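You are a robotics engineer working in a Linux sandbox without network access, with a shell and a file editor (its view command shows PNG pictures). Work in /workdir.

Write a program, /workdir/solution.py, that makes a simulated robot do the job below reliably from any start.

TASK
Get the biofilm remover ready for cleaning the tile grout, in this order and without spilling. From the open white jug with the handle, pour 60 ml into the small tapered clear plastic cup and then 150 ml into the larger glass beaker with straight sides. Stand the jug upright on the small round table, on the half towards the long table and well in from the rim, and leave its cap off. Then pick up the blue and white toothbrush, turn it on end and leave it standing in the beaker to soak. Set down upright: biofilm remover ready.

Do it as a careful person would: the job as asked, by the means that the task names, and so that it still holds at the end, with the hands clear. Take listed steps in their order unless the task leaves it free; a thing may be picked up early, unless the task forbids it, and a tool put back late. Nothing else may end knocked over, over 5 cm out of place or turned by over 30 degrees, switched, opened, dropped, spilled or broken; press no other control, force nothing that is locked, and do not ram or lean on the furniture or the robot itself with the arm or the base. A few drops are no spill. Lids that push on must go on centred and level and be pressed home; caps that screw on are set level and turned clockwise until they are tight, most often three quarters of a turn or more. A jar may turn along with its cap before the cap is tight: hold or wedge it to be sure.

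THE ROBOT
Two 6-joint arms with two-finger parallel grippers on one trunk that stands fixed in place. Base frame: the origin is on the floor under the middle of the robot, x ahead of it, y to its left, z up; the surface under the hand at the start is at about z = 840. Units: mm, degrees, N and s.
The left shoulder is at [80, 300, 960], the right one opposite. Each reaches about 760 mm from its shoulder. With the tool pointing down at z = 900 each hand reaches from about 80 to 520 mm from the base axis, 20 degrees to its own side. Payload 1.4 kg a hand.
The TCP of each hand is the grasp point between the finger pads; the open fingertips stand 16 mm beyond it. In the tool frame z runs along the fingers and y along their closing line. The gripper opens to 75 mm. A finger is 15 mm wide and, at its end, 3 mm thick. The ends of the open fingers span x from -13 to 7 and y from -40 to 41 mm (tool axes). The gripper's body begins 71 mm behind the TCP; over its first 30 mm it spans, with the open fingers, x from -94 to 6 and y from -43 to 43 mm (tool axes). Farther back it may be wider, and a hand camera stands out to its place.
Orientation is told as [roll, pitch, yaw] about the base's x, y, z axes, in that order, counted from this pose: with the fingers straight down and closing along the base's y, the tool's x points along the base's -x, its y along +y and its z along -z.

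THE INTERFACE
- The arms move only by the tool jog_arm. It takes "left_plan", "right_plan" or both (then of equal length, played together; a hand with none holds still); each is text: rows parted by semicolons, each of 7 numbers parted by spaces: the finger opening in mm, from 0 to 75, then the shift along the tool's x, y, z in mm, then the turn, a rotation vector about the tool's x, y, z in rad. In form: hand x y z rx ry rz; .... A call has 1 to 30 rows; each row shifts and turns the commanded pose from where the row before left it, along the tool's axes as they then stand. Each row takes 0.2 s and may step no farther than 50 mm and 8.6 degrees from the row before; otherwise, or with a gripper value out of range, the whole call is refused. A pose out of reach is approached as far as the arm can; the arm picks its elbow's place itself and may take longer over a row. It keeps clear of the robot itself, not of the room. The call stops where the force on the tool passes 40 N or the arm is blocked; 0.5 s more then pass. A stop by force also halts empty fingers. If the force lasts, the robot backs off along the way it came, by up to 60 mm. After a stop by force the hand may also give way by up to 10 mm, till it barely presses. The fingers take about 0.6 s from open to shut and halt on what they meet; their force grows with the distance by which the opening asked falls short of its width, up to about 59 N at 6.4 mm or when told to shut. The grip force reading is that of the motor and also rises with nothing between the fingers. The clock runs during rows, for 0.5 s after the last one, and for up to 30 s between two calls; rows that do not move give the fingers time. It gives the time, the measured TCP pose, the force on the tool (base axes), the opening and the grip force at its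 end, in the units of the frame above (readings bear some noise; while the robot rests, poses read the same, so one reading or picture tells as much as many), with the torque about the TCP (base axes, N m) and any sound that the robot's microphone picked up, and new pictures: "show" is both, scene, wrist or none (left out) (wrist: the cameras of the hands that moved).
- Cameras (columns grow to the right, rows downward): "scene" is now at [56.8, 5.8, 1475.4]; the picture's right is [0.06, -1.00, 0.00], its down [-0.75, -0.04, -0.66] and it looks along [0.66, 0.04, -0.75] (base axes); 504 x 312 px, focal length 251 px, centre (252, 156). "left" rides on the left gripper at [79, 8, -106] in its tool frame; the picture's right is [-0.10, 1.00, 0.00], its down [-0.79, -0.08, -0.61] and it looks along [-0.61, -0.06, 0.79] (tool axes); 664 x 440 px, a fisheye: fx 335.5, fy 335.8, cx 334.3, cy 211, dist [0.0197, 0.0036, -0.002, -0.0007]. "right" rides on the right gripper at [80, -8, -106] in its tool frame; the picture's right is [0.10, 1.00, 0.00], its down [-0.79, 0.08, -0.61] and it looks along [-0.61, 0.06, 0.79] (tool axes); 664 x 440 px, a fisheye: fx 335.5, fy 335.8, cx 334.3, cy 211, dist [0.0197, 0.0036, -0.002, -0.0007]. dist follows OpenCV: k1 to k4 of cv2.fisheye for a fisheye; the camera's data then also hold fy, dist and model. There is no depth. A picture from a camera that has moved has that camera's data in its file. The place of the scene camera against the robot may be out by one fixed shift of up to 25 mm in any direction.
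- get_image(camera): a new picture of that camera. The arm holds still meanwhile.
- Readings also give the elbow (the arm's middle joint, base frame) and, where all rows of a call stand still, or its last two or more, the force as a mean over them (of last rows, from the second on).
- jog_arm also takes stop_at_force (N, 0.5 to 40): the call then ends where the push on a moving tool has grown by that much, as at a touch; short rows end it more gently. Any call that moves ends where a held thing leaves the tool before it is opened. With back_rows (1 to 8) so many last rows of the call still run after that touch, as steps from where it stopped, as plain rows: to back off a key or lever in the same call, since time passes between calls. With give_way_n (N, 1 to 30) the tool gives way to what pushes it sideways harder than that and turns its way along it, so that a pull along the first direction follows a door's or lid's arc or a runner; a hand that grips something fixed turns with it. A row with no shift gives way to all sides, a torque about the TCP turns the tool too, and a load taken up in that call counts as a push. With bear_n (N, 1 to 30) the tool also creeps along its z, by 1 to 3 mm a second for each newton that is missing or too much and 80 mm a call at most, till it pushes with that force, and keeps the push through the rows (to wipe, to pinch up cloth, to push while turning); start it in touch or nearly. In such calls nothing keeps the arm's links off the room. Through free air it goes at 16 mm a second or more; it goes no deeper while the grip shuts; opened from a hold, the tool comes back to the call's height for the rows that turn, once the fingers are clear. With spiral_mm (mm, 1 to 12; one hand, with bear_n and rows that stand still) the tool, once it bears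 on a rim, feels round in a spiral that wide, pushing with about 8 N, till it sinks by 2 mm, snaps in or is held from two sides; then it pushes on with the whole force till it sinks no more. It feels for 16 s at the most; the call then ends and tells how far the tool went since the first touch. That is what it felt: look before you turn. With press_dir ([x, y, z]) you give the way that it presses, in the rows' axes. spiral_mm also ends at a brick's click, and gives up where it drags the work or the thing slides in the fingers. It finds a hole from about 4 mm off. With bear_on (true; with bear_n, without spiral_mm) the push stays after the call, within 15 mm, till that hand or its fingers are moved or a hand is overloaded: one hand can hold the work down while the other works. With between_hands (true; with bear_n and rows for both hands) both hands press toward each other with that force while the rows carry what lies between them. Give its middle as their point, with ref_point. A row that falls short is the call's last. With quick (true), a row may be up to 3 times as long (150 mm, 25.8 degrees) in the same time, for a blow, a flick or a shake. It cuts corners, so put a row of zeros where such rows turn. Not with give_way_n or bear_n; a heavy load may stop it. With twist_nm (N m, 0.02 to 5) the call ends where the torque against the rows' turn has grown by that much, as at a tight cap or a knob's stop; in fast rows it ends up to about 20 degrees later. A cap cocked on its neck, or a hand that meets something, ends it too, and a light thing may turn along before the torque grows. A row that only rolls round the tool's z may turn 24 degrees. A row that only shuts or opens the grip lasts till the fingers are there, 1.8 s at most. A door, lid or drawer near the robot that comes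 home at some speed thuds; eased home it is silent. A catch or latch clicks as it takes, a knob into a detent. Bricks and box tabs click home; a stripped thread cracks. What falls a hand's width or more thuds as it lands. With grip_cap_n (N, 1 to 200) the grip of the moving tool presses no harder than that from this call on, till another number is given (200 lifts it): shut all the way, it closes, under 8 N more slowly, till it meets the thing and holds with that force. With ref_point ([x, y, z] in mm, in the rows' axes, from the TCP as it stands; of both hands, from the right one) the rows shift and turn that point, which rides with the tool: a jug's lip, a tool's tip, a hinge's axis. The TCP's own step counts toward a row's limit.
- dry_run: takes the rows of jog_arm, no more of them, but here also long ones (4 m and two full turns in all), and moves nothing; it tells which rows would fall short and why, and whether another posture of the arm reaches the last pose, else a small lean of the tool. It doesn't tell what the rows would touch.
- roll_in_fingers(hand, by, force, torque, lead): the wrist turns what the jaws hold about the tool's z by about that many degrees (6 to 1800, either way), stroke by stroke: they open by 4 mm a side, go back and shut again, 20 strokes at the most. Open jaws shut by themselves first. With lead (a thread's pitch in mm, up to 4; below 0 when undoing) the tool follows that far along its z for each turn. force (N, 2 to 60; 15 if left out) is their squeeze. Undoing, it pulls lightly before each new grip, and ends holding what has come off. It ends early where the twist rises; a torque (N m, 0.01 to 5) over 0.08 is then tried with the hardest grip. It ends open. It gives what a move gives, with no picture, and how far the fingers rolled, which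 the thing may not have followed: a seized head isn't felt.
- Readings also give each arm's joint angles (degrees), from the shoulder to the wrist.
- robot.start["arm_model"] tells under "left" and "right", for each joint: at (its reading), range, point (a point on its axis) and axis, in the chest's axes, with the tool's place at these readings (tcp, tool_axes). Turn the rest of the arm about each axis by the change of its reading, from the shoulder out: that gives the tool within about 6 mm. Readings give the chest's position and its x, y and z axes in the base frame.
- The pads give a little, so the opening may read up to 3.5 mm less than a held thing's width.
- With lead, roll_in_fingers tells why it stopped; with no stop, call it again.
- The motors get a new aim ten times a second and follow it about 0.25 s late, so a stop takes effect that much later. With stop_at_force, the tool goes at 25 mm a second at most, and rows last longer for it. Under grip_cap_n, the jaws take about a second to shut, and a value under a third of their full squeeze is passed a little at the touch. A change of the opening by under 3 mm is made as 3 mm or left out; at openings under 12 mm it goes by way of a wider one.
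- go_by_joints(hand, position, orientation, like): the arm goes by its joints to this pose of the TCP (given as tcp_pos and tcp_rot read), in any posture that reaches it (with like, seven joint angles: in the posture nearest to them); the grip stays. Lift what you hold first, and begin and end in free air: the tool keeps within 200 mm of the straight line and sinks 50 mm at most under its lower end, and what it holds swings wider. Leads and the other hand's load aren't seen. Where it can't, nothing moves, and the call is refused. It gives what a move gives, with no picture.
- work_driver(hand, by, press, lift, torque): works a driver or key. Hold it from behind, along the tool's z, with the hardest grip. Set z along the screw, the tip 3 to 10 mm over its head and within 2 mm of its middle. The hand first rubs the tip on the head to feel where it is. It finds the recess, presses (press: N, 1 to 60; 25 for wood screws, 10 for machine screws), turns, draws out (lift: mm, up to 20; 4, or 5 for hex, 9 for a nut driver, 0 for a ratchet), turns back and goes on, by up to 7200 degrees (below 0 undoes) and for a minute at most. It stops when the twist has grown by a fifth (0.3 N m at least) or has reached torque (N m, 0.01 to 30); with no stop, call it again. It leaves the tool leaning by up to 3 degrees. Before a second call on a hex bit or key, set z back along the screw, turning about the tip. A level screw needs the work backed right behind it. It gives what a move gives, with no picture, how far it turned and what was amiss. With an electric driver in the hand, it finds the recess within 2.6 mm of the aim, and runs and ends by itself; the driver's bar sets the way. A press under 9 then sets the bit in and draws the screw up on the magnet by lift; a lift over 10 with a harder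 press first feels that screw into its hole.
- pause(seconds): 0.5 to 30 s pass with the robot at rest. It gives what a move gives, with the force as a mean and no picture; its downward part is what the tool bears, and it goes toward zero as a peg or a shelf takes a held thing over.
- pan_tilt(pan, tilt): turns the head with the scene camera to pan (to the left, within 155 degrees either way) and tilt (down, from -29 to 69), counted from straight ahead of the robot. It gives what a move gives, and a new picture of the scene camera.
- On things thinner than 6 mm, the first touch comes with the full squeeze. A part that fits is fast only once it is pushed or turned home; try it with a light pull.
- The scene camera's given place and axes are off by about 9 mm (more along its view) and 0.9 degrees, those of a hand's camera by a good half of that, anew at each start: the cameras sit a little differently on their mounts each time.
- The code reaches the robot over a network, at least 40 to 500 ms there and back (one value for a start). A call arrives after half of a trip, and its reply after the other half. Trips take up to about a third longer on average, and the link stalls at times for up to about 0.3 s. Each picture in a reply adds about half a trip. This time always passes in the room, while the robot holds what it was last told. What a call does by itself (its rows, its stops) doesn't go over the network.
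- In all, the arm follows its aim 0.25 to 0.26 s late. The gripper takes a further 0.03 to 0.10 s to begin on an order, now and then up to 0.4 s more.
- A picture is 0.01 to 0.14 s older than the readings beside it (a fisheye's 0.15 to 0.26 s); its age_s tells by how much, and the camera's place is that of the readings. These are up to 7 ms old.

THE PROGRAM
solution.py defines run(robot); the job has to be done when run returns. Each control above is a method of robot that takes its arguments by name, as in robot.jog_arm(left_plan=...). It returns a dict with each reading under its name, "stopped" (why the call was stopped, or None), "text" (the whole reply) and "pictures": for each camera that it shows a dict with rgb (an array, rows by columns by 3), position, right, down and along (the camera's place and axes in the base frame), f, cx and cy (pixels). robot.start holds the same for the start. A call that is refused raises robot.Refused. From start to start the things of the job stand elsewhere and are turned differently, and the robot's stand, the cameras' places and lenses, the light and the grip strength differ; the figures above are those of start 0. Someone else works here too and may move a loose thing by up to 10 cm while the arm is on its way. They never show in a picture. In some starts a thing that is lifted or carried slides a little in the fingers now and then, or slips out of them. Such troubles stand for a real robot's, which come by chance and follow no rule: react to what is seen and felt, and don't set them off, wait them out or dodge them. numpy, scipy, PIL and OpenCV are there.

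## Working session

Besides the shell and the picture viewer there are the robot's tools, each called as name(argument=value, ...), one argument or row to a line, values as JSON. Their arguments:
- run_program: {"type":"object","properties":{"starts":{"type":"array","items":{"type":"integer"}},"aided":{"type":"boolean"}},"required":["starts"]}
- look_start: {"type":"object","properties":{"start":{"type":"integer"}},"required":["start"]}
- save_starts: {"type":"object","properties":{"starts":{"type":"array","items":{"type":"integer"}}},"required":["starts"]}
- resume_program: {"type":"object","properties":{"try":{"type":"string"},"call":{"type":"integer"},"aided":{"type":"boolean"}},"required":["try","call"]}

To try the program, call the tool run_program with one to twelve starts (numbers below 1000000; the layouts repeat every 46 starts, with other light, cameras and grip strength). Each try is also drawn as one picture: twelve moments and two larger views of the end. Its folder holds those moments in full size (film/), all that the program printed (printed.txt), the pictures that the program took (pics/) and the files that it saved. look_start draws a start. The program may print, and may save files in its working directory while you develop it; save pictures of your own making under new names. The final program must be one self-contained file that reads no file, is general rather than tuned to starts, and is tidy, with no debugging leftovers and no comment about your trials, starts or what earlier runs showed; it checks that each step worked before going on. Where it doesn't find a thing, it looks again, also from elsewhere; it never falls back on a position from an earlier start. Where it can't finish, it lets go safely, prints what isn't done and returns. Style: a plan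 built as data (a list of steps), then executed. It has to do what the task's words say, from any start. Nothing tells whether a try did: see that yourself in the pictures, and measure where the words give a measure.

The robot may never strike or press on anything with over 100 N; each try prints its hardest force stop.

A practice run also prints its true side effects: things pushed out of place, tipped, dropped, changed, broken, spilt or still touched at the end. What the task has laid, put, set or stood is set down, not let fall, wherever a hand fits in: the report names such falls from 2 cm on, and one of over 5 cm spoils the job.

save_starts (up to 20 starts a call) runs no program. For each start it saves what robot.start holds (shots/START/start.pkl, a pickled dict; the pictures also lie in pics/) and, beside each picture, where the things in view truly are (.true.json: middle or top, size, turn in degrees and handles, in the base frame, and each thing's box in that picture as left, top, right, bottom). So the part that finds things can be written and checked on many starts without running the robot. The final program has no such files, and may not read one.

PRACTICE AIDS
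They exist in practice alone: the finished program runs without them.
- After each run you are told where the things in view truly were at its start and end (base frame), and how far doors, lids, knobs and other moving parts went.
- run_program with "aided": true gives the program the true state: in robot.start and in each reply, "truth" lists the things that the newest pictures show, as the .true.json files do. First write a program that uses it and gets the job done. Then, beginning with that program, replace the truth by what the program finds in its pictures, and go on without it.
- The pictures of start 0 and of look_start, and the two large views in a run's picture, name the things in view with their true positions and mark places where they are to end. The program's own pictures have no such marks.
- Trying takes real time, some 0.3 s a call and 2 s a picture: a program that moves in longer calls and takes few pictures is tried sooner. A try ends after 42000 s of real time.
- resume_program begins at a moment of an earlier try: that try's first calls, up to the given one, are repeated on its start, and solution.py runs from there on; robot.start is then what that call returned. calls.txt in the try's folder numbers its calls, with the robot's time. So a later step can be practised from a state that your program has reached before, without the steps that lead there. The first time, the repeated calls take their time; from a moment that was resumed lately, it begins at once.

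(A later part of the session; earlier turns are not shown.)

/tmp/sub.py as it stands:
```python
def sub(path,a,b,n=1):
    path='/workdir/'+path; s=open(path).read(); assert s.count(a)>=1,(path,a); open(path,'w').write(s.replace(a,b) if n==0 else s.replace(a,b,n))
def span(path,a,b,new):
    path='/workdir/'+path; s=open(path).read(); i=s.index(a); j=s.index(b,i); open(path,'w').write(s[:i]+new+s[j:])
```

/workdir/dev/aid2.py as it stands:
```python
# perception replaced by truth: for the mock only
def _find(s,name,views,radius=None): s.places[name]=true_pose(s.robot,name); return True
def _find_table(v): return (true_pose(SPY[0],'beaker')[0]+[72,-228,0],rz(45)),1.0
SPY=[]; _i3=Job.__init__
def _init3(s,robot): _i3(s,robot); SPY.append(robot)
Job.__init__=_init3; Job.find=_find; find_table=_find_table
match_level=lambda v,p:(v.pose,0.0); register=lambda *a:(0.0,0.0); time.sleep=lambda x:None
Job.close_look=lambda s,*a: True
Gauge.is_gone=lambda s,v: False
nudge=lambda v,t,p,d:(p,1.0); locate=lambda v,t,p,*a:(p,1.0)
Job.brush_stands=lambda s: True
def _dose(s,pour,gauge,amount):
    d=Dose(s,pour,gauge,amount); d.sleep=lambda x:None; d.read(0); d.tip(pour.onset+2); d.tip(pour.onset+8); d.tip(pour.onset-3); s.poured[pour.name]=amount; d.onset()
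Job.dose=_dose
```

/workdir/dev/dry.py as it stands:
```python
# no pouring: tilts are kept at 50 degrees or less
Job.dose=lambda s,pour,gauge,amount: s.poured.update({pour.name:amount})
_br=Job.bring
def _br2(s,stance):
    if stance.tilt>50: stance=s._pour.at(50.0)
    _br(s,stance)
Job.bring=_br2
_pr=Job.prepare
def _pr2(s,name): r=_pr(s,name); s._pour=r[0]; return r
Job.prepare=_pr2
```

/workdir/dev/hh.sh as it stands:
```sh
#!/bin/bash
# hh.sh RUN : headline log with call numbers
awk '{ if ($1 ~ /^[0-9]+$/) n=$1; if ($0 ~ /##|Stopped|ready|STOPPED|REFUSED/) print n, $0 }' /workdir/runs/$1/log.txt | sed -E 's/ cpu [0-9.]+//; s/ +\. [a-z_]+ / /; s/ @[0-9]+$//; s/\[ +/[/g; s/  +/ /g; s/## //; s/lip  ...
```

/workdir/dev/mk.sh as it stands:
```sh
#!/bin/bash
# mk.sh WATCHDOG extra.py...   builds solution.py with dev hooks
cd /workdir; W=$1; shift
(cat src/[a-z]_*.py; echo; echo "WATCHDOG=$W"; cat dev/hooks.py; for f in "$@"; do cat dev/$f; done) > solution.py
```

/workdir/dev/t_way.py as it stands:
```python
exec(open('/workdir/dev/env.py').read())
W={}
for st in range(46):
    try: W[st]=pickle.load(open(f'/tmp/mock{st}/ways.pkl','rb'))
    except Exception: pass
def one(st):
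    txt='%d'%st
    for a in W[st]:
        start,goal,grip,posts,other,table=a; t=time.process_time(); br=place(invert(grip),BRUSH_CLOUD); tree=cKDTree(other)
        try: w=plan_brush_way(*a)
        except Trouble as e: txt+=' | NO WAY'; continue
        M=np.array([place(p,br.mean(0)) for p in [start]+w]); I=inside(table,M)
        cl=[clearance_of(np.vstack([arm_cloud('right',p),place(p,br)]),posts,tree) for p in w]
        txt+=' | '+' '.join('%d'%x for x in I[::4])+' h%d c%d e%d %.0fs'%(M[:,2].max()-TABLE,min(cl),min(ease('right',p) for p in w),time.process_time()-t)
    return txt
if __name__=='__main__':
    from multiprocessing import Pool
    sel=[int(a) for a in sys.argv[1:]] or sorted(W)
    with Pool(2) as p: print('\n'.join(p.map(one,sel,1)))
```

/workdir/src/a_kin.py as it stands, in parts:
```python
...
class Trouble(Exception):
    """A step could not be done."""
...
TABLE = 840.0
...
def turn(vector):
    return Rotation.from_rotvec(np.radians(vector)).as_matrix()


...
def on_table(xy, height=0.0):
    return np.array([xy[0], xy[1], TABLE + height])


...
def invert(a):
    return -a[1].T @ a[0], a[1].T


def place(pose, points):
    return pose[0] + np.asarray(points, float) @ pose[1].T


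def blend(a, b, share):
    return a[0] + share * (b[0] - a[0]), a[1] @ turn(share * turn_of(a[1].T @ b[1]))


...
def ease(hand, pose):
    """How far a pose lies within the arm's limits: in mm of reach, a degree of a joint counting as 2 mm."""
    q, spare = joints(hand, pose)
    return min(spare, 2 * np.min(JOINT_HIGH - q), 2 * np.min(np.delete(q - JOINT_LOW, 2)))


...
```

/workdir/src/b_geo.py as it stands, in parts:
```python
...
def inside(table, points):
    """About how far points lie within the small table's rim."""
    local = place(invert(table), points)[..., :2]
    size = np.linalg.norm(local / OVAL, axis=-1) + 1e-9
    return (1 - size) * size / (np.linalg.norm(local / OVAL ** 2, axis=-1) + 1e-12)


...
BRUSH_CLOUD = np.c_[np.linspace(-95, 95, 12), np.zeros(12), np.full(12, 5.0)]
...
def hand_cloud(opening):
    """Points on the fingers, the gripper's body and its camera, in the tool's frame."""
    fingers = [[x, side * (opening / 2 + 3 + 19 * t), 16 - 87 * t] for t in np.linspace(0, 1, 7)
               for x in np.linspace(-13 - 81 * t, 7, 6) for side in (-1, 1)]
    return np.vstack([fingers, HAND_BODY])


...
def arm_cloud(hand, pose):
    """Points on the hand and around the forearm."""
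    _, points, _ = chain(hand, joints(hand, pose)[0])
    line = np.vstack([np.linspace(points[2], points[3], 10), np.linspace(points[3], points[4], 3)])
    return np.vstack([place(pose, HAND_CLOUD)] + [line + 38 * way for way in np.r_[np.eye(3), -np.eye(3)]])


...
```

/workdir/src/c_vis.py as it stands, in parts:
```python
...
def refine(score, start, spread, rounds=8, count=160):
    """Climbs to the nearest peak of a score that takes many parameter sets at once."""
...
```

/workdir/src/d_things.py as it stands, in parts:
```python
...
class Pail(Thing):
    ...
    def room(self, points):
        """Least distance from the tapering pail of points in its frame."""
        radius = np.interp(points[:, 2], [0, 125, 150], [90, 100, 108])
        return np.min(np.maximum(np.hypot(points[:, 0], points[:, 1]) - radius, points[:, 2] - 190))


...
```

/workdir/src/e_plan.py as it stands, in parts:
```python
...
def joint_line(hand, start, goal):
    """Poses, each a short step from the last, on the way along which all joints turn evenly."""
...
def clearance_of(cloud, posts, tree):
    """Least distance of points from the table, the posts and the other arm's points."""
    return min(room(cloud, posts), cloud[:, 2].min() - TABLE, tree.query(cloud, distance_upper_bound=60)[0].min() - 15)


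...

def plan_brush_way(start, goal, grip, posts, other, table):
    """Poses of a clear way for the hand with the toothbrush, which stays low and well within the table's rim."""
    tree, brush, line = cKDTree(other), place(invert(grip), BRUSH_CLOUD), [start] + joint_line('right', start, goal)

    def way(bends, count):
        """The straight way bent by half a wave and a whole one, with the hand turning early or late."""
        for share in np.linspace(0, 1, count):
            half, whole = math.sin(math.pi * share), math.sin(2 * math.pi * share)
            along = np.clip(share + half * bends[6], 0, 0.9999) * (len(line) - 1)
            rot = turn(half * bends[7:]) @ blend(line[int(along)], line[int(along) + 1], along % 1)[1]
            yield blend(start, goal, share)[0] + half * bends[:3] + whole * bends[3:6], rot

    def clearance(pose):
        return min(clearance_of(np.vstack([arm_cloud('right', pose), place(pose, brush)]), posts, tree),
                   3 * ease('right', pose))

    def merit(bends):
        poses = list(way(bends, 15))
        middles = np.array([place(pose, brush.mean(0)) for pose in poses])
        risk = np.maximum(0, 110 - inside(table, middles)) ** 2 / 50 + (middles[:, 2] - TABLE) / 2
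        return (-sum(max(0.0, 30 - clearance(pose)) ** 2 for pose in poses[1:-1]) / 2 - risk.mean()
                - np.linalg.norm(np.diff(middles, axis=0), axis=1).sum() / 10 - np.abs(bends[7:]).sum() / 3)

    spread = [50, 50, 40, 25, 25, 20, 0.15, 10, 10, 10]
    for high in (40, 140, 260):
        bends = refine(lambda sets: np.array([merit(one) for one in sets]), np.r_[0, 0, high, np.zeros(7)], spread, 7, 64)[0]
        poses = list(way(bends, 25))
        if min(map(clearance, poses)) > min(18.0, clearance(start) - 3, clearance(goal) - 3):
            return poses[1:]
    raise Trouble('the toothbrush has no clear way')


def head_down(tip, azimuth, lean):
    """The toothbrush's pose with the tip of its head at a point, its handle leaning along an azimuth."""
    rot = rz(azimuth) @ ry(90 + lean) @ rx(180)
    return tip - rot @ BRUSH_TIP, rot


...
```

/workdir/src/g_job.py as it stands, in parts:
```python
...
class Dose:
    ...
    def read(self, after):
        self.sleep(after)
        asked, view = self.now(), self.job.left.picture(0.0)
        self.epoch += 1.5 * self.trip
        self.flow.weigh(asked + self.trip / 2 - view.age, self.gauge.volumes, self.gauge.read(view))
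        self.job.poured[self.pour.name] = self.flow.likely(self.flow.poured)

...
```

View /workdir/dev/g.png

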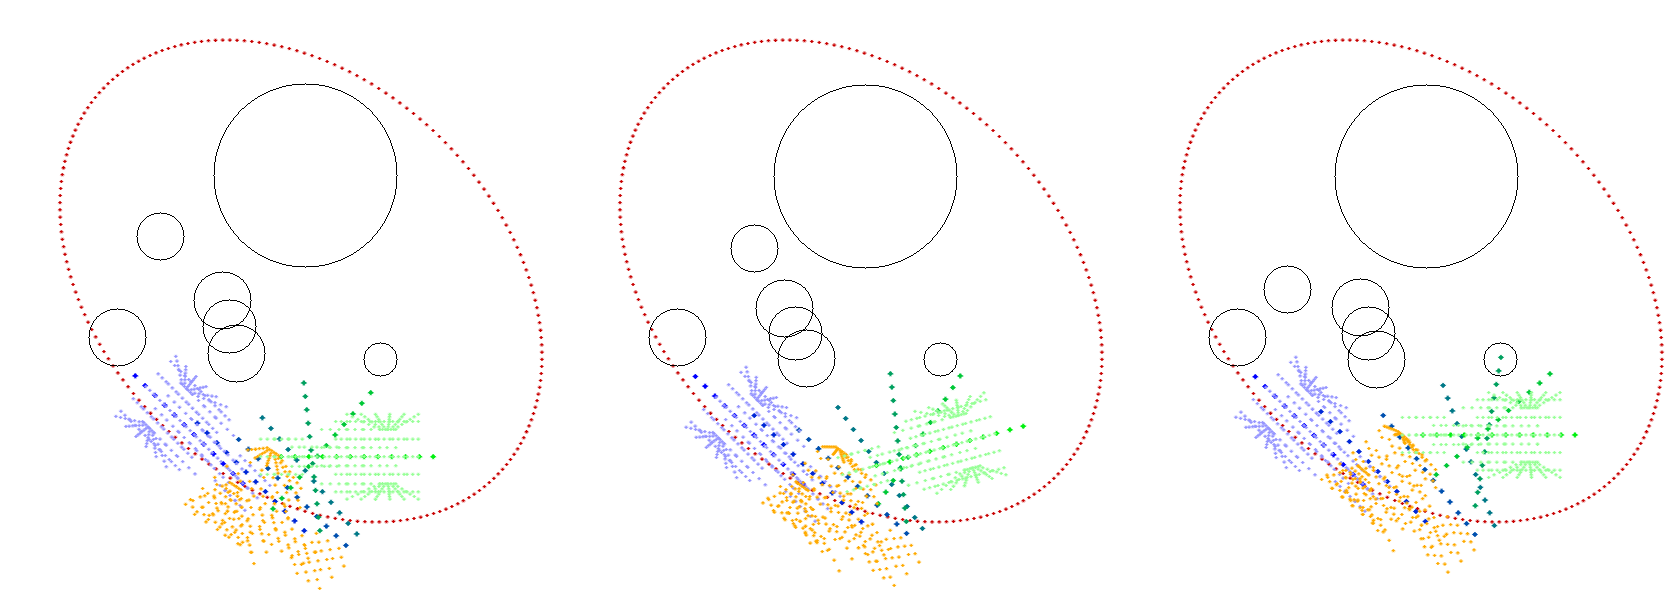

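```bash
cd /workdir; cp src/e_plan.py /tmp/e_plan.bak; for v in "12, 96" ; do sed -i "s/spread, 7, 64)/spread, $v)/" src/e_plan.py; OMP_NUM_THREADS=1 python3 dev/t_way.py 1 2 3 19 20 34 | cut -d'|' -f1,2; cp /tmp/e_plan.bak src/e_plan.py; done; sed -i 's|risk = np.maximum(0, 110 - inside(table, middles)) \*\* 2 / 50|risk = 600 * np.exp(-inside(table, middles) / 35)|; s/spread, 7, 64)/spread, 10, 80)/' src/e_plan.py; OMP_NUM_THREADS=1 python3 dev/t_way.py 1 2 3 19 20 34
```

```text
1 | 17 42 61 80 95 104 111 h70 c27 e28 16s 
2 | 18 26 57 100 123 116 81 h70 c24 e27 16s 
3 | 18 49 79 126 159 140 68 h61 c17 e13 12s 
19 | 18 30 54 86 103 104 96 h53 c26 e39 19s 
20 | 17 32 66 120 160 155 124 h57 c21 e23 13s 
34 | 72 36 33 67 102 91 24 h266 c14 e12 11s
1 | 17 28 37 59 87 106 111 h124 c25 e28 11s | 106 163 178 151 116 86 24 h234 c27 e22 9s
2 | 18 35 59 84 93 89 81 h117 c23 e27 7s | 77 147 166 129 94 85 24 h234 c24 e17 8s
3 | 18 56 85 117 136 118 68 h67 c19 e13 11s | 62 130 148 117 88 76 23 h234 c24 e14 9s
19 | 18 35 57 103 145 142 96 h163 c23 e39 11s | 90 141 150 121 92 73 24 h234 c27 e30 11s
20 | 17 36 72 126 160 154 124 h95 c21 e23 6s | 117 175 183 133 81 61 24 h234 c27 e25 6s
34 | 72 31 36 89 135 112 24 h289 c15 e16 11s
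```

```bash
cd /workdir; cp /tmp/e_plan.bak src/e_plan.py; cat > /tmp/e.py <<'E'
exec(open('/tmp/sub.py').read())
span('src/e_plan.py','def plan_brush_way(','def head_down(','''def plan_brush_way(start, goal, grip, posts, other, table):
    """Poses of a clear way for the hand with the toothbrush, which stays low and well within the table's rim."""
    tree, brush, line = cKDTree(other), place(invert(grip), BRUSH_CLOUD), [start] + joint_line('right', start, goal)
    cloud, near = np.vstack([hand_cloud(20.0), brush]), np.array([post for post in posts if inside(table, on_table(post)) > -60])

    def way(bends, count):
        """The straight way bent by half a wave and a whole one, with the hand turning early or late."""
        for share in np.linspace(0, 1, count):
            half, whole = math.sin(math.pi * share), math.sin(2 * math.pi * share)
            along = np.clip(share + half * bends[6], 0, 0.9999) * (len(line) - 1)
            rot = turn(half * bends[7:]) @ blend(line[int(along)], line[int(along) + 1], along % 1)[1]
            yield start[0] + share * (goal[0] - start[0]) + half * bends[:3] + whole * bends[3:6], rot

    def squeeze(pose):
        points = place(pose, cloud)
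        return max(0.0, 30 - min(room(points, near), points[:, 2].min() - TABLE, 3 * ease('right', pose)))

    def merit(bends):
        poses = list(way(bends, 15))
        middles = np.array([place(pose, brush.mean(0)) for pose in poses])
        risk = np.maximum(0, 110 - inside(table, middles)) ** 2 / 50 + (middles[:, 2] - TABLE) / 2
        return (-sum(squeeze(pose) ** 2 for pose in poses[1:-1]) - risk.mean()
                - np.linalg.norm(np.diff(middles, axis=0), axis=1).sum() / 10 - np.abs(bends[7:]).sum() / 3)

    def clearance(pose):
        return min(clearance_of(np.vstack([arm_cloud('right', pose), place(pose, brush)]), posts, tree), 30 - squeeze(pose))

    spread = [50, 50, 40, 25, 25, 20, 0.15, 10, 10, 10]
    for high in (40, 140, 260):
        bends = refine(lambda sets: np.array(list(map(merit, sets))), np.r_[0, 0, high, np.zeros(7)], spread, 12, 96)[0]
        poses = list(way(bends, 25))
        if min(map(clearance, poses)) > min(10.0, clearance(start) - 3, clearance(goal) - 3):
            return poses[1:]
    raise Trouble('the toothbrush has no clear way')


''')
E
python3 /tmp/e.py; time OMP_NUM_THREADS=1 OPENBLAS_NUM_THREADS=1 timeout 560 python3 dev/t_way.py
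```

```text
0 | 17 86 120 128 129 128 124 h50 c20 e23 6s | 117 125 127 130 137 111 24 h234 c13 e22 6s
1 | 17 49 72 96 106 107 111 h56 c20 e28 6s | 106 130 127 106 92 80 24 h234 c22 e32 5s
2 | 18 38 61 92 105 94 81 h62 c19 e27 6s | 77 125 132 105 80 72 24 h234 c25 e30 5s
3 | 18 52 81 102 109 96 68 h50 c17 e13 5s | 62 118 132 105 83 74 23 h234 c24 e12 6s
4 | 18 54 59 91 133 131 83 h65 c5 e22 5s | 77 119 135 113 74 49 23 h234 c26 e17 4s
5 | 42 73 95 107 115 122 124 h50 c20 e23 6s | 117 114 104 97 102 91 24 h234 c16 e29 6s
6 | 18 38 61 92 105 94 81 h62 c19 e27 4s | 77 126 132 105 77 66 24 h234 c20 e32 4s
7 | 28 64 81 102 123 126 111 h50 c14 e23 6s | 105 137 138 103 68 51 24 h234 c19 e34 6s
8 | 42 57 75 114 155 157 124 h72 c21 e28 4s | 117 125 117 99 89 77 24 h234 c14 e39 4s
9 | 18 46 75 104 121 107 68 h50 c20 e40 6s | 62 121 138 115 87 69 24 h234 c26 e26 5s
10 | 18 60 76 87 95 96 96 h57 c21 e39 4s | 90 137 144 116 94 84 24 h234 c27 e29 4s
11 | 24 54 71 90 106 108 97 h49 c16 e24 4s | 92 114 114 100 87 73 23 h234 c29 e15 4s
12 | 18 49 76 103 124 128 111 h50 c17 e23 4s | 105 126 121 90 61 49 23 h234 c22 e34 4s
13 | 40 68 86 101 113 117 111 h49 c21 e25 4s | 106 124 119 102 97 89 24 h234 c19 e32 4s
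14 | 18 35 59 86 95 89 81 h107 c18 e27 4s | 77 119 125 104 82 67 24 h234 c27 e29 4s
15 | 18 35 59 85 92 86 81 h110 c18 e27 7s | 77 120 125 104 82 67 24 h234 c26 e29 8s
16 | 73 85 88 87 96 109 124 h67 c20 e28 4s | 117 115 107 103 114 102 24 h234 c11 e35 4s
17 | 61 58 69 101 132 132 115 h65 c30 e47 5s | 106 137 146 119 85 66 24 h234 c11 e27 5s
18 | 18 49 76 103 124 128 111 h50 c17 e23 5s | 105 125 120 90 61 49 23 h234 c22 e34 6s
19 | 18 44 59 77 91 97 96 h50 c19 e39 5s | 90 121 127 108 88 71 24 h234 c25 e32 5s
20 | 17 40 72 105 122 123 124 h50 c14 e23 5s | 117 167 178 136 87 61 24 h234 c27 e33 4s
21 | 45 75 97 131 162 161 115 h73 c29 e33 5s | 106 140 143 105 66 51 24 h234 c11 e32 5s
22 | 41 36 59 103 131 127 97 h81 c28 e36 4s | 92 132 137 108 82 68 24 h234 c25 e28 5s
23 | 43 63 84 111 133 136 124 h50 c19 e23 5s | 117 113 102 90 82 70 24 h234 c10 e28 10s
24 | 18 49 76 100 117 121 110 h53 c15 e26 5s | 106 106 107 88 44 19 23 h234 c15 e31 5s
25 | 23 58 86 125 163 161 115 h66 c22 e31 4s | 106 163 168 120 78 63 24 h234 c26 e17 8s
26 | 27 46 74 107 128 130 124 h50 c17 e23 5s | 117 120 107 85 72 64 24 h234 c11 e29 5s
27 | 32 20 34 84 135 140 115 h66 c29 e31 5s | 106 125 130 103 67 49 24 h234 c11 e28 4s
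28 | 18 42 68 97 119 123 111 h50 c17 e23 6s | 105 125 119 88 60 49 23 h234 c22 e33 7s
29 | 18 52 81 102 109 96 68 h50 c17 e13 4s | 62 112 123 99 79 73 23 h234 c24 e15 4s
30 | 17 52 79 101 119 129 124 h50 c20 e23 7s | 117 132 126 100 77 63 24 h234 c18 e26 5s
31 | 17 60 90 110 123 128 124 h50 c13 e23 4s | 117 127 125 111 90 69 24 h234 c23 e28 4s
32 | 18 44 65 89 96 89 81 h52 c21 e27 6s | 77 129 138 114 87 70 24 h234 c26 e31 5s
33 | 17 45 77 108 128 129 124 h50 c20 e23 4s | 117 145 141 111 89 74 24 h234 c25 e31 5s
34 | 72 61 59 69 82 71 24 h265 c2 e12 4s
35 | 31 72 91 104 111 108 96 h54 c21 e41 4s | 90 121 123 105 99 95 24 h234 c19 e29 4s
36 | 29 68 90 103 114 116 111 h49 c29 e25 6s | 106 142 141 112 90 79 24 h234 c27 e33 6s
37 | 36 94 113 117 126 129 115 h59 c22 e26 4s | 106 113 114 110 105 87 24 h234 c15 e22 4s
38 | 21 62 81 100 124 140 124 h84 c20 e28 4s | 117 163 167 121 74 56 24 h234 c25 e36 6s
39 | 17 46 79 110 126 126 124 h50 c21 e23 4s | 117 146 147 118 92 73 24 h234 c25 e28 3s
40 | 18 31 48 73 94 101 96 h50 c17 e39 4s | 90 123 129 108 83 66 24 h234 c24 e26 3s
41 | 18 53 77 93 99 90 68 h50 c14 e13 6s | 62 100 105 89 71 60 23 h234 c11 e13 6s
42 | 88 112 127 134 133 125 111 h49 c29 e25 3s | 106 134 129 99 76 65 23 h234 c25 e29 3s
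43 | 38 47 74 110 126 116 81 h86 c27 e15 6s | 77 120 130 111 92 77 24 h234 c27 e32 6s
44 | 17 52 79 101 119 129 124 h50 c20 e23 5s | 117 132 126 100 77 63 24 h234 c18 e26 8s
45 | 44 58 75 103 124 112 68 h50 c17 e30 7s | 62 100 109 94 73 61 24 h234 c11 e14 7s
real	3m58.572s
user	7m38.715s
sys	0m0.189s
```

```bash
cd /workdir; cat > /tmp/e.py <<'E'
exec(open('/tmp/sub.py').read())
sub('src/e_plan.py',"""    cloud, near = np.vstack([hand_cloud(20.0), brush]), np.array([post for post in posts if inside(table, on_table(post)) > -60])
""","")
span('src/e_plan.py','    def squeeze(pose):','    def merit(bends):','''    def clearance(pose):
        cloud = np.vstack([arm_cloud('right', pose), place(pose, brush)])
        return min(clearance_of(cloud, posts, tree), 3 * ease('right', pose))

''')
sub('src/e_plan.py',"-sum(squeeze(pose) ** 2 for pose in poses[1:-1])","-sum(max(0.0, 30 - clearance(pose)) ** 2 for pose in poses[1:-1])")
span('src/e_plan.py',"""    def clearance(pose):
        return min(clearance_of(np.vstack([arm_cloud('right', pose), place(pose, brush)]), posts, tree), 30""",'    spread = [50','')
sub('src/e_plan.py',"poses = list(way(bends, 15))","poses = list(way(bends, 17))")
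sub('src/e_plan.py',"spread, 12, 96)","spread, 11, 88)")
sub('src/e_plan.py',"> min(10.0, clearance(start)","> min(14.0, clearance(start)")
E
python3 /tmp/e.py; time OMP_NUM_THREADS=1 OPENBLAS_NUM_THREADS=1 timeout 560 python3 dev/t_way.py 0 2 4 7 16 20 23 24 27 31 34 41 45 19
```

```text
0 | 17 79 104 108 112 119 124 h50 c27 e23 12s | 117 133 134 125 117 92 24 h234 c23 e27 12s
2 | 18 30 57 96 116 107 81 h84 c24 e27 8s | 77 125 136 111 85 69 24 h234 c29 e32 7s
4 | 18 32 39 93 149 142 83 h88 c16 e22 7s | 77 119 133 111 77 54 23 h234 c26 e23 11s
7 | 28 62 72 93 118 125 111 h50 c18 e23 11s | 105 138 139 108 77 59 24 h234 c27 e35 8s
16 | 73 76 73 75 88 105 124 h58 c26 e28 11s | 117 103 90 88 91 74 24 h234 c25 e42 7s
20 | 17 31 64 114 143 141 124 h87 c23 e23 16s | 117 154 160 126 82 58 24 h234 c28 e18 12s
23 | 43 64 90 121 140 139 124 h59 c24 e23 9s | 117 129 127 116 97 75 24 h234 c27 e29 10s
24 | 18 39 66 101 128 131 110 h62 c23 e26 8s | 106 101 101 97 57 28 23 h234 c21 e31 9s
27 | 32 18 23 53 93 117 115 h67 c27 e31 12s | 106 147 152 113 76 58 24 h234 c28 e36 13s
31 | 17 43 71 104 130 135 124 h60 c27 e23 9s | 117 119 111 98 84 69 24 h234 c25 e34 11s
34 | 72 20 16 63 111 101 24 h304 c19 e20 12s
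41 | 18 32 55 85 105 97 68 h50 c27 e13 15s | 62 95 103 90 78 67 23 h234 c30 e15 15s
45 | 44 47 53 82 109 106 68 h50 c21 e30 8s | 62 118 135 116 88 68 24 h234 c27 e26 8s
19 | 18 32 54 85 106 108 96 h70 c26 e39 7s | 90 146 157 125 93 73 24 h234 c27 e26 7s
real	2m22.178s
user	4m36.497s
sys	0m0.191s
```

```bash
cd /workdir; dev/mk.sh 3000 aid2.py log1.py; (timeout 400 python3 dev/mock2.py 4 34 > /tmp/ma.txt 2>&1 &); timeout 400 python3 dev/mock2.py 7 45 | cut -c1-200; sleep 5; cut -c1-200 /tmp/ma.txt; rm -rf bak/src_ctx11a; cp -r src bak/src_ctx11a; dev/mk.sh 5000 log1.py dry.py
```

```text
7  | 30 29 28 50 61 65 69 h66 | 110 107 105 113 95 78 66 58 53 43 25 25 25 25 h235 OK Biof
45  | 45 44 44 47 47 47 100 80 h67 | 67 64 62 92 114 111 96 83 73 65 56 39 25 25 25 h235 OK Biof
4  | 20 19 18 28 25 22 29 50 82 116 83 h99 | 81 79 77 97 122 112 94 75 59 47 38 28 13 13 13 13 h237 OK Biof
34  | 71 72 72 41 16 5 10 29 56 85 98 83 64 43 32 32 32 h301 OK Biof
```

run_program(
  starts=[4,7,17,21,22,25,27,29,36,41,43,44],
  aided=true,
)

```text
start 4: the program ran to its end; ended at 224 s after 144 calls; force stops 0; side effects: none; picture: runs/028_start4/film.png
truly, at the start (base frame, mm): biofilm remover jug middle [612.0, -193.0, 938.0], turned -109.0 degrees; dosing cup middle [733.0, -132.0, 874.0], turned 16.0 degrees; lab beaker middle [656.0, -4.0, 887.0], turned 135.0 degrees; round table end top [766.0, -193.0, 840.0], turned 135.0 degrees; toothbrush middle [552.0, -85.0, 848.0], turned -135.0 degrees; jug cap middle [629.0, -332.0, 851.0], turned 135.0 degrees; measuring jug middle [438.0, 580.0, 912.0], turned 155.0 degrees; stirring rod middle [700.0, 361.0, 843.0], turned 143.0 degrees; pail handle middle [792.0, -307.0, 912.0], turned to -0.0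 degrees (shut 0.0, open 251.0); meter hood middle [660.0, 603.0, 904.0], turned to -0.0 degrees (shut 0.0, open 105.0)
truly, at the end (base frame, mm): biofilm remover jug middle [629.0, -135.0, 938.0], turned -122.0 degrees; dosing cup middle [733.0, -132.0, 874.0], turned 16.0 degrees; lab beaker middle [656.0, -4.0, 887.0], turned 135.0 degrees; round table end top [766.0, -193.0, 840.0], turned 135.0 degrees; toothbrush middle [563.0, -115.0, 848.0], turned -128.0 degrees; measuring jug middle [438.0, 580.0, 912.0], turned 155.0 degrees; meter hood middle [660.0, 603.0, 904.0], turned to -0.0 degrees (shut 0.0, open 105.0); stirring rod middle [700.0, 361.0, 843.0], turned 143.0 degrees
truly, parts that move: pail handle turns from 0 (shut) to 251 (open) degrees: -0 at the start, -0 to -0 on the way, -0 at the end; meter hood turns from 0 (shut) to 105 (open) degrees: -0 at the start, -0 to -0 on the way, -0 at the end

start 7: the program ran to its end; ended at 412 s after 254 calls; force stops 0; side effects: none; picture: runs/028_start7/film.png
truly, at the start (base frame, mm): biofilm remover jug middle [600.0, -136.0, 938.0], turned 110.0 degrees; dosing cup middle [684.0, -63.0, 874.0], turned 166.0 degrees; lab beaker middle [621.0, 32.0, 887.0], turned 135.0 degrees; round table end top [730.0, -158.0, 840.0], turned 135.0 degrees; toothbrush middle [498.0, -87.0, 848.0], turned -137.0 degrees; jug cap middle [594.0, -297.0, 851.0], turned 135.0 degrees; stirring rod middle [665.0, 396.0, 843.0], turned 143.0 degrees; measuring jug middle [403.0, 615.0, 912.0], turned 155.0 degrees; pail handle middle [756.0, -271.0, 912.0], turned to -0.0 degrees (shut 0.0, open 251.0); meter hood middle [625.0, 639.0, 904.0], turned to -0.0 degrees (shut 0.0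, open 105.0); tablet pail middle [823.0, -204.0, 930.0], turned 135.0 degrees
truly, at the end (base frame, mm): biofilm remover jug middle [644.0, -139.0, 938.0], turned 156.0 degrees; dosing cup middle [684.0, -63.0, 874.0], turned 166.0 degrees; lab beaker middle [621.0, 31.0, 887.0], turned 135.0 degrees; round table end top [730.0, -158.0, 840.0], turned 135.0 degrees; toothbrush middle [627.0, 52.0, 927.0], turned -116.0 degrees; measuring jug middle [403.0, 615.0, 912.0], turned 155.0 degrees; funnel middle [240.0, 735.0, 902.0], turned 135.0 degrees; stirring rod middle [665.0, 396.0, 843.0], turned 143.0 degrees; meter hood middle [625.0, 639.0, 904.0], turned to -0.0 degrees (shut 0.0, open 105.0); jug cap middle [594.0, -297.0, 851.0], turned 135.0 degrees
truly, parts that move: pail handle turns from 0 (shut) to 251 (open) degrees: -0 at the start, -0 to -0 on the way, -0 at the end; meter hood turns from 0 (shut) to 105 (open) degrees: -0 at the start, -0 to -0 on the way, -0 at the end

start 17: the program ran to its end; ended at 292 s after 165 calls; force stops 0; side effects: none; picture: runs/028_start17/film.png
truly, at the start (base frame, mm): biofilm remover jug middle [594.0, -185.0, 938.0], turned 43.0 degrees; dosing cup middle [702.0, -66.0, 874.0], turned -102.0 degrees; lab beaker middle [621.0, 32.0, 887.0], turned 135.0 degrees; round table end top [730.0, -158.0, 840.0], turned 135.0 degrees; toothbrush middle [507.0, -129.0, 848.0], turned 46.0 degrees; jug cap middle [594.0, -297.0, 851.0], turned 135.0 degrees; stirring rod middle [665.0, 396.0, 843.0], turned 143.0 degrees; measuring jug middle [403.0, 615.0, 912.0], turned 155.0 degrees; pail handle middle [756.0, -271.0, 912.0], turned to -0.0 degrees (shut 0.0, open 251.0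); meter hood middle [625.0, 639.0, 904.0], turned to -0.0 degrees (shut 0.0, open 105.0); tablet pail middle [823.0, -204.0, 930.0], turned 135.0 degrees
truly, at the end (base frame, mm): biofilm remover jug middle [645.0, -113.0, 938.0], turned 147.0 degrees; dosing cup middle [702.0, -66.0, 874.0], turned -102.0 degrees; lab beaker middle [621.0, 31.0, 887.0], turned 135.0 degrees; round table end top [730.0, -158.0, 840.0], turned 135.0 degrees; toothbrush middle [612.0, 51.0, 927.0], turned -60.0 degrees; measuring jug middle [403.0, 615.0, 912.0], turned 155.0 degrees; stirring rod middle [665.0, 396.0, 843.0], turned 143.0 degrees; jug cap middle [594.0, -297.0, 851.0], turned 135.0 degrees; meter hood middle [625.0, 639.0, 904.0], turned to -0.0 degrees (shut 0.0, open 105.0)
truly, parts that move: pail handle turns from 0 (shut) to 251 (open) degrees: -0 at the start, -0 to -0 on the way, -0 at the end; meter hood turns from 0 (shut) to 105 (open) degrees: -0 at the start, -0 to -0 on the way, -0 at the end

start 21: the program ran to its end; ended at 246 s after 153 calls; force stops 0; side effects: none; picture: runs/028_start21/film.png
truly, at the start (base frame, mm): biofilm remover jug middle [578.0, -163.0, 938.0], turned -120.0 degrees; dosing cup middle [692.0, -60.0, 874.0], turned 59.0 degrees; lab beaker middle [621.0, 32.0, 887.0], turned 135.0 degrees; round table end top [730.0, -158.0, 840.0], turned 135.0 degrees; toothbrush middle [496.0, -117.0, 848.0], turned 58.0 degrees; jug cap middle [594.0, -297.0, 851.0], turned 135.0 degrees; stirring rod middle [665.0, 396.0, 843.0], turned 143.0 degrees; measuring jug middle [403.0, 615.0, 912.0], turned 155.0 degrees; pail handle middle [756.0, -271.0, 912.0], turned to -0.0 degrees (shut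 0.0, open 251.0); meter hood middle [625.0, 639.0, 904.0], turned to -0.0 degrees (shut 0.0, open 105.0); tablet pail middle [823.0, -204.0, 930.0], turned 135.0 degrees
truly, at the end (base frame, mm): biofilm remover jug middle [632.0, -105.0, 938.0], turned 148.0 degrees; dosing cup middle [692.0, -60.0, 874.0], turned 59.0 degrees; lab beaker middle [620.0, 30.0, 887.0], turned 133.0 degrees; round table end top [730.0, -158.0, 840.0], turned 135.0 degrees; toothbrush middle [639.0, 37.0, 931.0], turned -164.0 degrees; stirring rod middle [665.0, 396.0, 843.0], turned 143.0 degrees
truly, parts that move: pail handle turns from 0 (shut) to 251 (open) degrees: -0 at the start, -0 to -0 on the way, -0 at the end; meter hood turns from 0 (shut) to 105 (open) degrees: -0 at the start, -0 to -0 on the way, -0 at the end

start 22: the program ran to its end; ended at 250 s after 161 calls; force stops 0; side effects: none; picture: runs/028_start22/film.png
truly, at the start (base frame, mm): biofilm remover jug middle [576.0, -243.0, 938.0], turned -40.0 degrees; dosing cup middle [703.0, -147.0, 874.0], turned 18.0 degrees; lab beaker middle [621.0, -39.0, 887.0], turned 135.0 degrees; round table end top [730.0, -228.0, 840.0], turned 135.0 degrees; toothbrush middle [507.0, -165.0, 848.0], turned -144.0 degrees; jug cap middle [594.0, -368.0, 851.0], turned 135.0 degrees; measuring jug middle [403.0, 544.0, 912.0], turned 155.0 degrees; stirring rod middle [665.0, 325.0, 843.0], turned 143.0 degrees; meter hood middle [625.0, 568.0, 904.0], turned to -0.0 degrees (shut 0.0, open 105.0); pail handle middle [756.0, -342.0, 912.0], turned to -0.0 degrees (shut 0.0, open 251.0); turbidity meter middle [658.0, 601.0, 858.0], turned 135.0 degrees; tablet pail middle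 [823.0, -275.0, 930.0], turned 135.0 degrees; pail lid middle [823.0, -275.0, 1015.0], turned 135.0 degrees
truly, at the end (base frame, mm): biofilm remover jug middle [639.0, -190.0, 938.0], turned 129.0 degrees; dosing cup middle [703.0, -147.0, 874.0], turned 18.0 degrees; lab beaker middle [617.0, -39.0, 887.0], turned 131.0 degrees; round table end top [730.0, -228.0, 840.0], turned 135.0 degrees; toothbrush middle [633.0, -27.0, 931.0], turned -145.0 degrees; measuring jug middle [403.0, 544.0, 912.0], turned 155.0 degrees; meter hood middle [625.0, 568.0, 904.0], turned to -0.0 degrees (shut 0.0, open 105.0); stirring rod middle [665.0, 325.0, 843.0], turned 143.0 degrees; jug cap middle [594.0, -368.0, 851.0], turned 135.0 degrees; turbidity meter middle [658.0, 601.0, 858.0], turned 135.0 degrees
truly, parts that move: meter hood turns from 0 (shut) to 105 (open) degrees: -0 at the start, -0 to -0 on the way, -0 at the end; pail handle turns from 0 (shut) to 251 (open) degrees: -0 at the start, -0 to -0 on the way, -0 at the end; biofilm spray trigger turns from 0 (shut) to 20 (open) degrees: -0 at the start, -0 to -0 on the way, -0 at the end

start 25: the program ran to its end; ended at 314 s after 178 calls; force stops 0; side effects: none; picture: runs/028_start25/film.png
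truly, at the start (base frame, mm): biofilm remover jug middle [567.0, -75.0, 938.0], turned 67.0 degrees; dosing cup middle [668.0, 12.0, 874.0], turned -111.0 degrees; lab beaker middle [621.0, 102.0, 887.0], turned 135.0 degrees; round table end top [730.0, -87.0, 840.0], turned 135.0 degrees; toothbrush middle [499.0, -7.0, 848.0], turned 49.0 degrees; jug cap middle [594.0, -226.0, 851.0], turned 135.0 degrees; stirring rod middle [665.0, 467.0, 843.0], turned 143.0 degrees; pail handle middle [756.0, -201.0, 912.0], turned to -0.0 degrees (shut 0.0, open 251.0)
truly, at the end (base frame, mm): biofilm remover jug middle [628.0, -57.0, 938.0], turned 164.0 degrees; dosing cup middle [668.0, 12.0, 874.0], turned -111.0 degrees; lab beaker middle [607.0, 94.0, 887.0], turned 115.0 degrees; round table end top [730.0, -87.0, 840.0], turned 135.0 degrees; toothbrush middle [626.0, 96.0, 931.0], turned -175.0 degrees; stirring rod middle [665.0, 467.0, 843.0], turned 143.0 degrees
truly, parts that move: pail handle turns from 0 (shut) to 251 (open) degrees: -0 at the start, -0 to -0 on the way, -0 at the end

start 27: the program ran to its end; ended at 655 s after 288 calls; force stops 0; side effects: none; picture: runs/028_start27/film.png
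truly, at the start (base frame, mm): biofilm remover jug middle [590.0, -94.0, 938.0], turned 65.0 degrees; dosing cup middle [735.0, 25.0, 874.0], turned 79.0 degrees; lab beaker middle [621.0, 102.0, 887.0], turned 135.0 degrees; round table end top [730.0, -87.0, 840.0], turned 135.0 degrees; toothbrush middle [507.0, -12.0, 848.0], turned 29.0 degrees; jug cap middle [594.0, -226.0, 851.0], turned 135.0 degrees; stirring rod middle [665.0, 467.0, 843.0], turned 143.0 degrees; pail handle middle [756.0, -201.0, 912.0], turned to -0.0 degrees (shut 0.0, open 251.0); measuring jug middle [403.0, 686.0, 912.0], turned 155.0 degrees
truly, at the end (base frame, mm): biofilm remover jug middle [635.0, -35.0, 938.0], turned -147.0 degrees; dosing cup middle [735.0, 25.0, 874.0], turned 79.0 degrees; lab beaker middle [633.0, 104.0, 887.0], turned 143.0 degrees; round table end top [730.0, -87.0, 840.0], turned 135.0 degrees; toothbrush middle [608.0, 95.0, 927.0], turned 23.0 degrees; stirring rod middle [665.0, 467.0, 843.0], turned 143.0 degrees
truly, parts that move: pail handle turns from 0 (shut) to 251 (open) degrees: -0 at the start, -0 to -0 on the way, -0 at the end

start 29: the program ran to its end; ended at 307 s after 185 calls; force stops 0; side effects: none; picture: runs/028_start29/film.png
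truly, at the start (base frame, mm): biofilm remover jug middle [645.0, -161.0, 938.0], turned 138.0 degrees; dosing cup middle [759.0, -40.0, 874.0], turned 164.0 degrees; lab beaker middle [692.0, 32.0, 887.0], turned 135.0 degrees; round table end top [801.0, -158.0, 840.0], turned 135.0 degrees; toothbrush middle [587.0, -49.0, 848.0], turned -135.0 degrees; jug cap middle [665.0, -297.0, 851.0], turned 135.0 degrees; measuring jug middle [474.0, 615.0, 912.0], turned 155.0 degrees; stirring rod middle [735.0, 396.0, 843.0], turned 143.0 degrees; pail handle middle [827.0, -271.0, 912.0], turned to -0.0 degrees (shut 0.0, open 251.0)
truly, at the end (base frame, mm): biofilm remover jug middle [701.0, -119.0, 938.0], turned 165.0 degrees; dosing cup middle [759.0, -40.0, 874.0], turned 164.0 degrees; lab beaker middle [691.0, 31.0, 887.0], turned 134.0 degrees; round table end top [801.0, -158.0, 840.0], turned 135.0 degrees; toothbrush middle [707.0, 41.0, 931.0], turned -147.0 degrees
truly, parts that move: pail handle turns from 0 (shut) to 251 (open) degrees: -0 at the start, -0 to 19 on the way, -0 at the end

start 36: the program ran to its end; ended at 219 s after 113 calls; force stops 2, the hardest at 40 N; side effects: none; picture: runs/028_start36/film.png
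truly, at the start (base frame, mm): biofilm remover jug middle [638.0, -173.0, 938.0], turned -46.0 degrees; dosing cup middle [774.0, -18.0, 874.0], turned -34.0 degrees; lab beaker middle [656.0, -4.0, 887.0], turned 135.0 degrees; round table end top [766.0, -193.0, 840.0], turned 135.0 degrees; toothbrush middle [530.0, -128.0, 848.0], turned 38.0 degrees; jug cap middle [629.0, -332.0, 851.0], turned 135.0 degrees; measuring jug middle [438.0, 580.0, 912.0], turned 155.0 degrees; stirring rod middle [700.0, 361.0, 843.0], turned 143.0 degrees; pail handle middle [792.0, -307.0, 912.0], turned to -0.0 degrees (shut 0.0, open 251.0); meter hood middle [660.0, 603.0, 904.0], turned to -0.0 degrees (shut 0.0, open 105.0)
truly, at the end (base frame, mm): biofilm remover jug middle [657.0, -131.0, 938.0], turned -166.0 degrees; dosing cup middle [774.0, -18.0, 874.0], turned -34.0 degrees; lab beaker middle [656.0, -4.0, 887.0], turned 135.0 degrees; round table end top [766.0, -193.0, 840.0], turned 135.0 degrees; toothbrush middle [530.0, -128.0, 848.0], turned 38.0 degrees; stirring rod middle [700.0, 361.0, 843.0], turned 143.0 degrees
truly, parts that move: pail handle turns from 0 (shut) to 251 (open) degrees: -0 at the start, -0 to -0 on the way, -0 at the end; meter hood turns from 0 (shut) to 105 (open) degrees: -0 at the start, -0 to -0 on the way, -0 at the end

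start 41: the program ran to its end; ended at 312 s after 174 calls; force stops 0; side effects: none; picture: runs/028_start41/film.png
truly, at the start (base frame, mm): biofilm remover jug middle [633.0, -144.0, 938.0], turned 136.0 degrees; dosing cup middle [725.0, -76.0, 874.0], turned -77.0 degrees; lab beaker middle [692.0, 32.0, 887.0], turned 135.0 degrees; toothbrush middle [587.0, -49.0, 848.0], turned -135.0 degrees; jug cap middle [665.0, -297.0, 851.0], turned 135.0 degrees; measuring jug middle [474.0, 615.0, 912.0], turned 155.0 degrees; stirring rod middle [735.0, 396.0, 843.0], turned 143.0 degrees; pail handle middle [827.0, -271.0, 912.0], turned to -0.0 degrees (shut 0.0, open 251.0)
truly, at the end (base frame, mm): biofilm remover jug middle [703.0, -145.0, 938.0], turned 163.0 degrees; dosing cup middle [725.0, -76.0, 874.0], turned -77.0 degrees; lab beaker middle [691.0, 35.0, 887.0], turned 142.0 degrees; round table end top [801.0, -158.0, 840.0], turned 135.0 degrees; toothbrush middle [702.0, 53.0, 931.0], turned -142.0 degrees; measuring jug middle [474.0, 615.0, 912.0], turned 155.0 degrees
truly, parts that move: pail handle turns from 0 (shut) to 251 (open) degrees: -0 at the start, -0 to -0 on the way, -0 at the end

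start 43: the program ran to its end; ended at 247 s after 151 calls; force stops 0; side effects: none; picture: runs/028_start43/film.png
truly, at the start (base frame, mm): biofilm remover jug middle [617.0, -192.0, 938.0], turned -128.0 degrees; dosing cup middle [704.0, -84.0, 874.0], turned -137.0 degrees; lab beaker middle [656.0, -4.0, 887.0], turned 135.0 degrees; round table end top [766.0, -193.0, 840.0], turned 135.0 degrees; toothbrush middle [524.0, -152.0, 848.0], turned -148.0 degrees; jug cap middle [629.0, -332.0, 851.0], turned 135.0 degrees; measuring jug middle [438.0, 580.0, 912.0], turned 155.0 degrees; stirring rod middle [700.0, 361.0, 843.0], turned 143.0 degrees; pail handle middle [792.0, -307.0, 912.0], turned to -0.0 degrees (shut 0.0, open 251.0); meter hood middle [660.0, 603.0, 904.0], turned to -0.0 degrees (shut 0.0, open 105.0)
truly, at the end (base frame, mm): biofilm remover jug middle [674.0, -164.0, 938.0], turned -178.0 degrees; dosing cup middle [704.0, -84.0, 874.0], turned -137.0 degrees; lab beaker middle [656.0, -4.0, 887.0], turned 135.0 degrees; round table end top [766.0, -193.0, 840.0], turned 135.0 degrees; toothbrush middle [677.0, -1.0, 928.0], turned -162.0 degrees; stirring rod middle [700.0, 361.0, 843.0], turned 143.0 degrees; meter hood middle [660.0, 603.0, 904.0], turned to -0.0 degrees (shut 0.0, open 105.0); jug cap middle [629.0, -332.0, 851.0], turned 135.0 degrees
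truly, parts that move: pail handle turns from 0 (shut) to 251 (open) degrees: -0 at the start, -0 to -0 on the way, -0 at the end; meter hood turns from 0 (shut) to 105 (open) degrees: -0 at the start, -0 to -0 on the way, -0 at the end

start 44: the program ran to its end; ended at 309 s after 176 calls; force stops 0; side effects: none; picture: runs/028_start44/film.png
truly, at the start (base frame, mm): biofilm remover jug middle [595.0, -148.0, 938.0], turned 18.0 degrees; dosing cup middle [740.0, 20.0, 874.0], turned -112.0 degrees; lab beaker middle [621.0, 32.0, 887.0], turned 135.0 degrees; round table end top [730.0, -158.0, 840.0], turned 135.0 degrees; toothbrush middle [516.0, -49.0, 848.0], turned -135.0 degrees; jug cap middle [594.0, -297.0, 851.0], turned 135.0 degrees; stirring rod middle [665.0, 396.0, 843.0], turned 143.0 degrees; measuring jug middle [403.0, 615.0, 912.0], turned 155.0 degrees; pail handle middle [756.0, -271.0, 912.0], turned to -0.0 degrees (shut 0.0, open 251.0); meter hood middle [625.0, 639.0, 904.0], turned to -0.0 degrees (shut 0.0, open 105.0); tablet pail middle [823.0, -204.0, 930.0], turned 135.0 degrees
truly, at the end (base frame, mm): biofilm remover jug middle [636.0, -115.0, 938.0], turned -164.0 degrees; dosing cup middle [740.0, 20.0, 874.0], turned -112.0 degrees; lab beaker middle [620.0, 32.0, 887.0], turned 136.0 degrees; round table end top [730.0, -158.0, 840.0], turned 135.0 degrees; toothbrush middle [633.0, 47.0, 931.0], turned -138.0 degrees; measuring jug middle [403.0, 615.0, 912.0], turned 155.0 degrees; stirring rod middle [665.0, 396.0, 843.0], turned 143.0 degrees; meter hood middle [625.0, 639.0, 904.0], turned to -0.0 degrees (shut 0.0, open 105.0); jug cap middle [594.0, -297.0, 851.0], turned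 135.0 degrees
truly, parts that move: pail handle turns from 0 (shut) to 251 (open) degrees: -0 at the start, -0 to -0 on the way, -0 at the end; meter hood turns from 0 (shut) to 105 (open) degrees: -0 at the start, -0 to -0 on the way, -0 at the end
```

```bash
cd /workdir; for s in 4 7 17 21 22 25 27 29 36 41 43 44; do echo "== $s"; dev/hh.sh 028_start$s 125 | grep -v "LIP\|WATCH\|survey ()\|END\|park ()" | sed -E 's/ onset.*grip/ g/' | tr '\n' ';' | cut -c1-900; echo; done
```

```text
== 4
10 take_jug ();25 pour ('cup', 60.0);28 PLAN cup side 90 heading -9 lip z 94 g [-16.2 2.9 113.1];61 pour ('beaker', 150.0);64 PLAN beaker side 90 heading -3 lip z 121 g [-16.3 3. 123.7];93 stand_jug ();112 take_brush ();119 TROUBLE the toothbrush is out of reach;132 TROUBLE the toothbrush is out of reach;142 TROUBLE the toothbrush is out of reach;142 Stopped: the toothbrush is out of reach. Not done: pick up the toothbrush; stand the toothbrush in the beaker; take the h;

== 7
10 take_jug ();40 pour ('cup', 60.0);43 PLAN cup side 90 heading -3 lip z 94 g [-9.1 -0. 113.2];72 pour ('beaker', 150.0);75 PLAN beaker side 85 heading -5 lip z 121 g [-9.1 -0.3 118.9];104 stand_jug ();138 TROUBLE the small table was not found;155 155 t=221.1 jog_arm right travel/follow/play [439.2, -149.9, 891.2] w 74.5 F [-0.4, -2.5, 3.6] STOPPED stopped in row 15 ;155 TROUBLE the right arm met something on its way;208 take_brush ();233 soak_brush ();254 Biofilm remover ready: about 60 ml in the cup, 150 ml in the beaker.;

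== 17
10 take_jug ();51 pour ('cup', 60.0);54 PLAN cup side 80 heading 1 lip z 94 g [-20. 0.8 115. ];77 pour ('beaker', 150.0);80 PLAN beaker side 90 heading -0 lip z 121 g [-16.9 1.3 120.9];107 stand_jug ();124 take_brush ();149 soak_brush ();165 Biofilm remover ready: about 60 ml in the cup, 150 ml in the beaker.;

== 21
10 take_jug ();25 pour ('cup', 60.0);28 PLAN cup side 90 heading -3 lip z 94 g [-18.1 1.9 113.3];59 pour ('beaker', 150.0);62 PLAN beaker side 85 heading 1 lip z 121 g [-18.4 2.2 118.7];89 stand_jug ();106 take_brush ();132 soak_brush ();153 Biofilm remover ready: about 60 ml in the cup, 150 ml in the beaker.;

== 22
10 take_jug ();38 pour ('cup', 60.0);41 PLAN cup side 80 heading -1 lip z 94 g [-15.5 0.1 114.1];66 pour ('beaker', 150.0);69 PLAN beaker side 90 heading -2 lip z 121 g [-16.4 3.3 118.4];96 stand_jug ();113 take_brush ();140 soak_brush ();161 Biofilm remover ready: about 60 ml in the cup, 150 ml in the beaker.;

== 25
10 take_jug ();49 pour ('cup', 60.0);52 PLAN cup side 90 heading 1 lip z 94 g [-14.8 -1.5 112.3];81 pour ('beaker', 150.0);84 PLAN beaker side 85 heading -8 lip z 121 g [-15. -1.5 111.6];113 stand_jug ();130 take_brush ();157 soak_brush ();178 Biofilm remover ready: about 60 ml in the cup, 150 ml in the beaker.;

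== 27
10 take_jug ();51 pour ('cup', 60.0);54 PLAN cup side 70 heading 5 lip z 96 g [-10.5 -0.2 128.3];61 TROUBLE the jug is not seen over the cup;120 PLAN cup side 95 heading -19 lip z 157 g [-14.5 0.7 129.8];149 pour ('beaker', 150.0);152 PLAN beaker side 90 heading 18 lip z 121 g [-12.7 0.5 143.4];181 stand_jug ();196 take_brush ();223 soak_brush ();238 TROUBLE the toothbrush does not stand in the beaker;269 TROUBLE the brush was not found;286 TROUBLE the brush was not found;286 Stopped: the brush was not found. Not done: stand the toothbrush in the beaker; take the hands clear.;

== 29
10 take_jug ();26 pour ('cup', 60.0);29 PLAN cup side 75 heading 14 lip z 94 g [-14.1 -1. 126.9];60 pour ('beaker', 150.0);63 PLAN beaker side 90 heading -11 lip z 121 g [-14.4 -1.9 126.5];92 stand_jug ();109 take_brush ();135 soak_brush ();135 TROUBLE the hand cannot reach over the beaker;185 Biofilm remover ready: about 60 ml in the cup, 150 ml in the beaker.;

== 36
10 take_jug ();39 pour ('cup', 60.0);51 TROUBLE the left hand does not get to see into the cup;106 106 t=206.7 jog_arm right shift/follow/play [365.2, -447.9, 684.5] w 75.0 F [2.4, -0.8, -0.1] STOPPED stopped in row 30 (;108 108 t=208.9 jog_arm right travel/follow/play [393.7, -431.9, 701.2] w 75.0 F [1.1, -0.5, -0.7] STOPPED stopped in row 4 (;108 TROUBLE the right arm met something on its way;110 110 t=212.4 jog_arm right travel/follow/play [385.4, -454.9, 741.4] w 75.0 F [-1.3, 0.3, 0.2] STOPPED stopped in row 4 (r;110 TROUBLE the right arm met something on its way;110 Stopped: the right arm met something on its way. Not done: pour 60 ml into the cup; pour 150 ml into the beaker; stand th;

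== 41
10 take_jug ();25 pour ('cup', 60.0);28 PLAN cup side 90 heading 10 lip z 94 g [-8. -4.2 109.8];59 pour ('beaker', 150.0);62 PLAN beaker side 95 heading -5 lip z 121 g [-8. -3.6 106.2];91 stand_jug ();108 take_brush ();133 soak_brush ();133 TROUBLE the hand cannot reach over the beaker;174 Biofilm remover ready: about 60 ml in the cup, 150 ml in the beaker.;

== 43
10 take_jug ();24 pour ('cup', 60.0);27 PLAN cup side 90 heading 1 lip z 94 g [-18. -5.1 110.8];58 pour ('beaker', 150.0);61 PLAN beaker side 85 heading -12 lip z 121 g [-17.5 -4. 113.4];90 stand_jug ();107 take_brush ();133 soak_brush ();151 Biofilm remover ready: about 60 ml in the cup, 150 ml in the beaker.;

== 44
10 take_jug ();51 pour ('cup', 60.0);54 PLAN cup side 70 heading 4 lip z 127 g [-12.4 2.3 129.1];83 pour ('beaker', 150.0);86 PLAN beaker side 90 heading 25 lip z 121 g [-12.2 0.6 134.7];113 stand_jug ();128 take_brush ();156 soak_brush ();176 Biofilm remover ready: about 60 ml in the cup, 150 ml in the beaker.;
```

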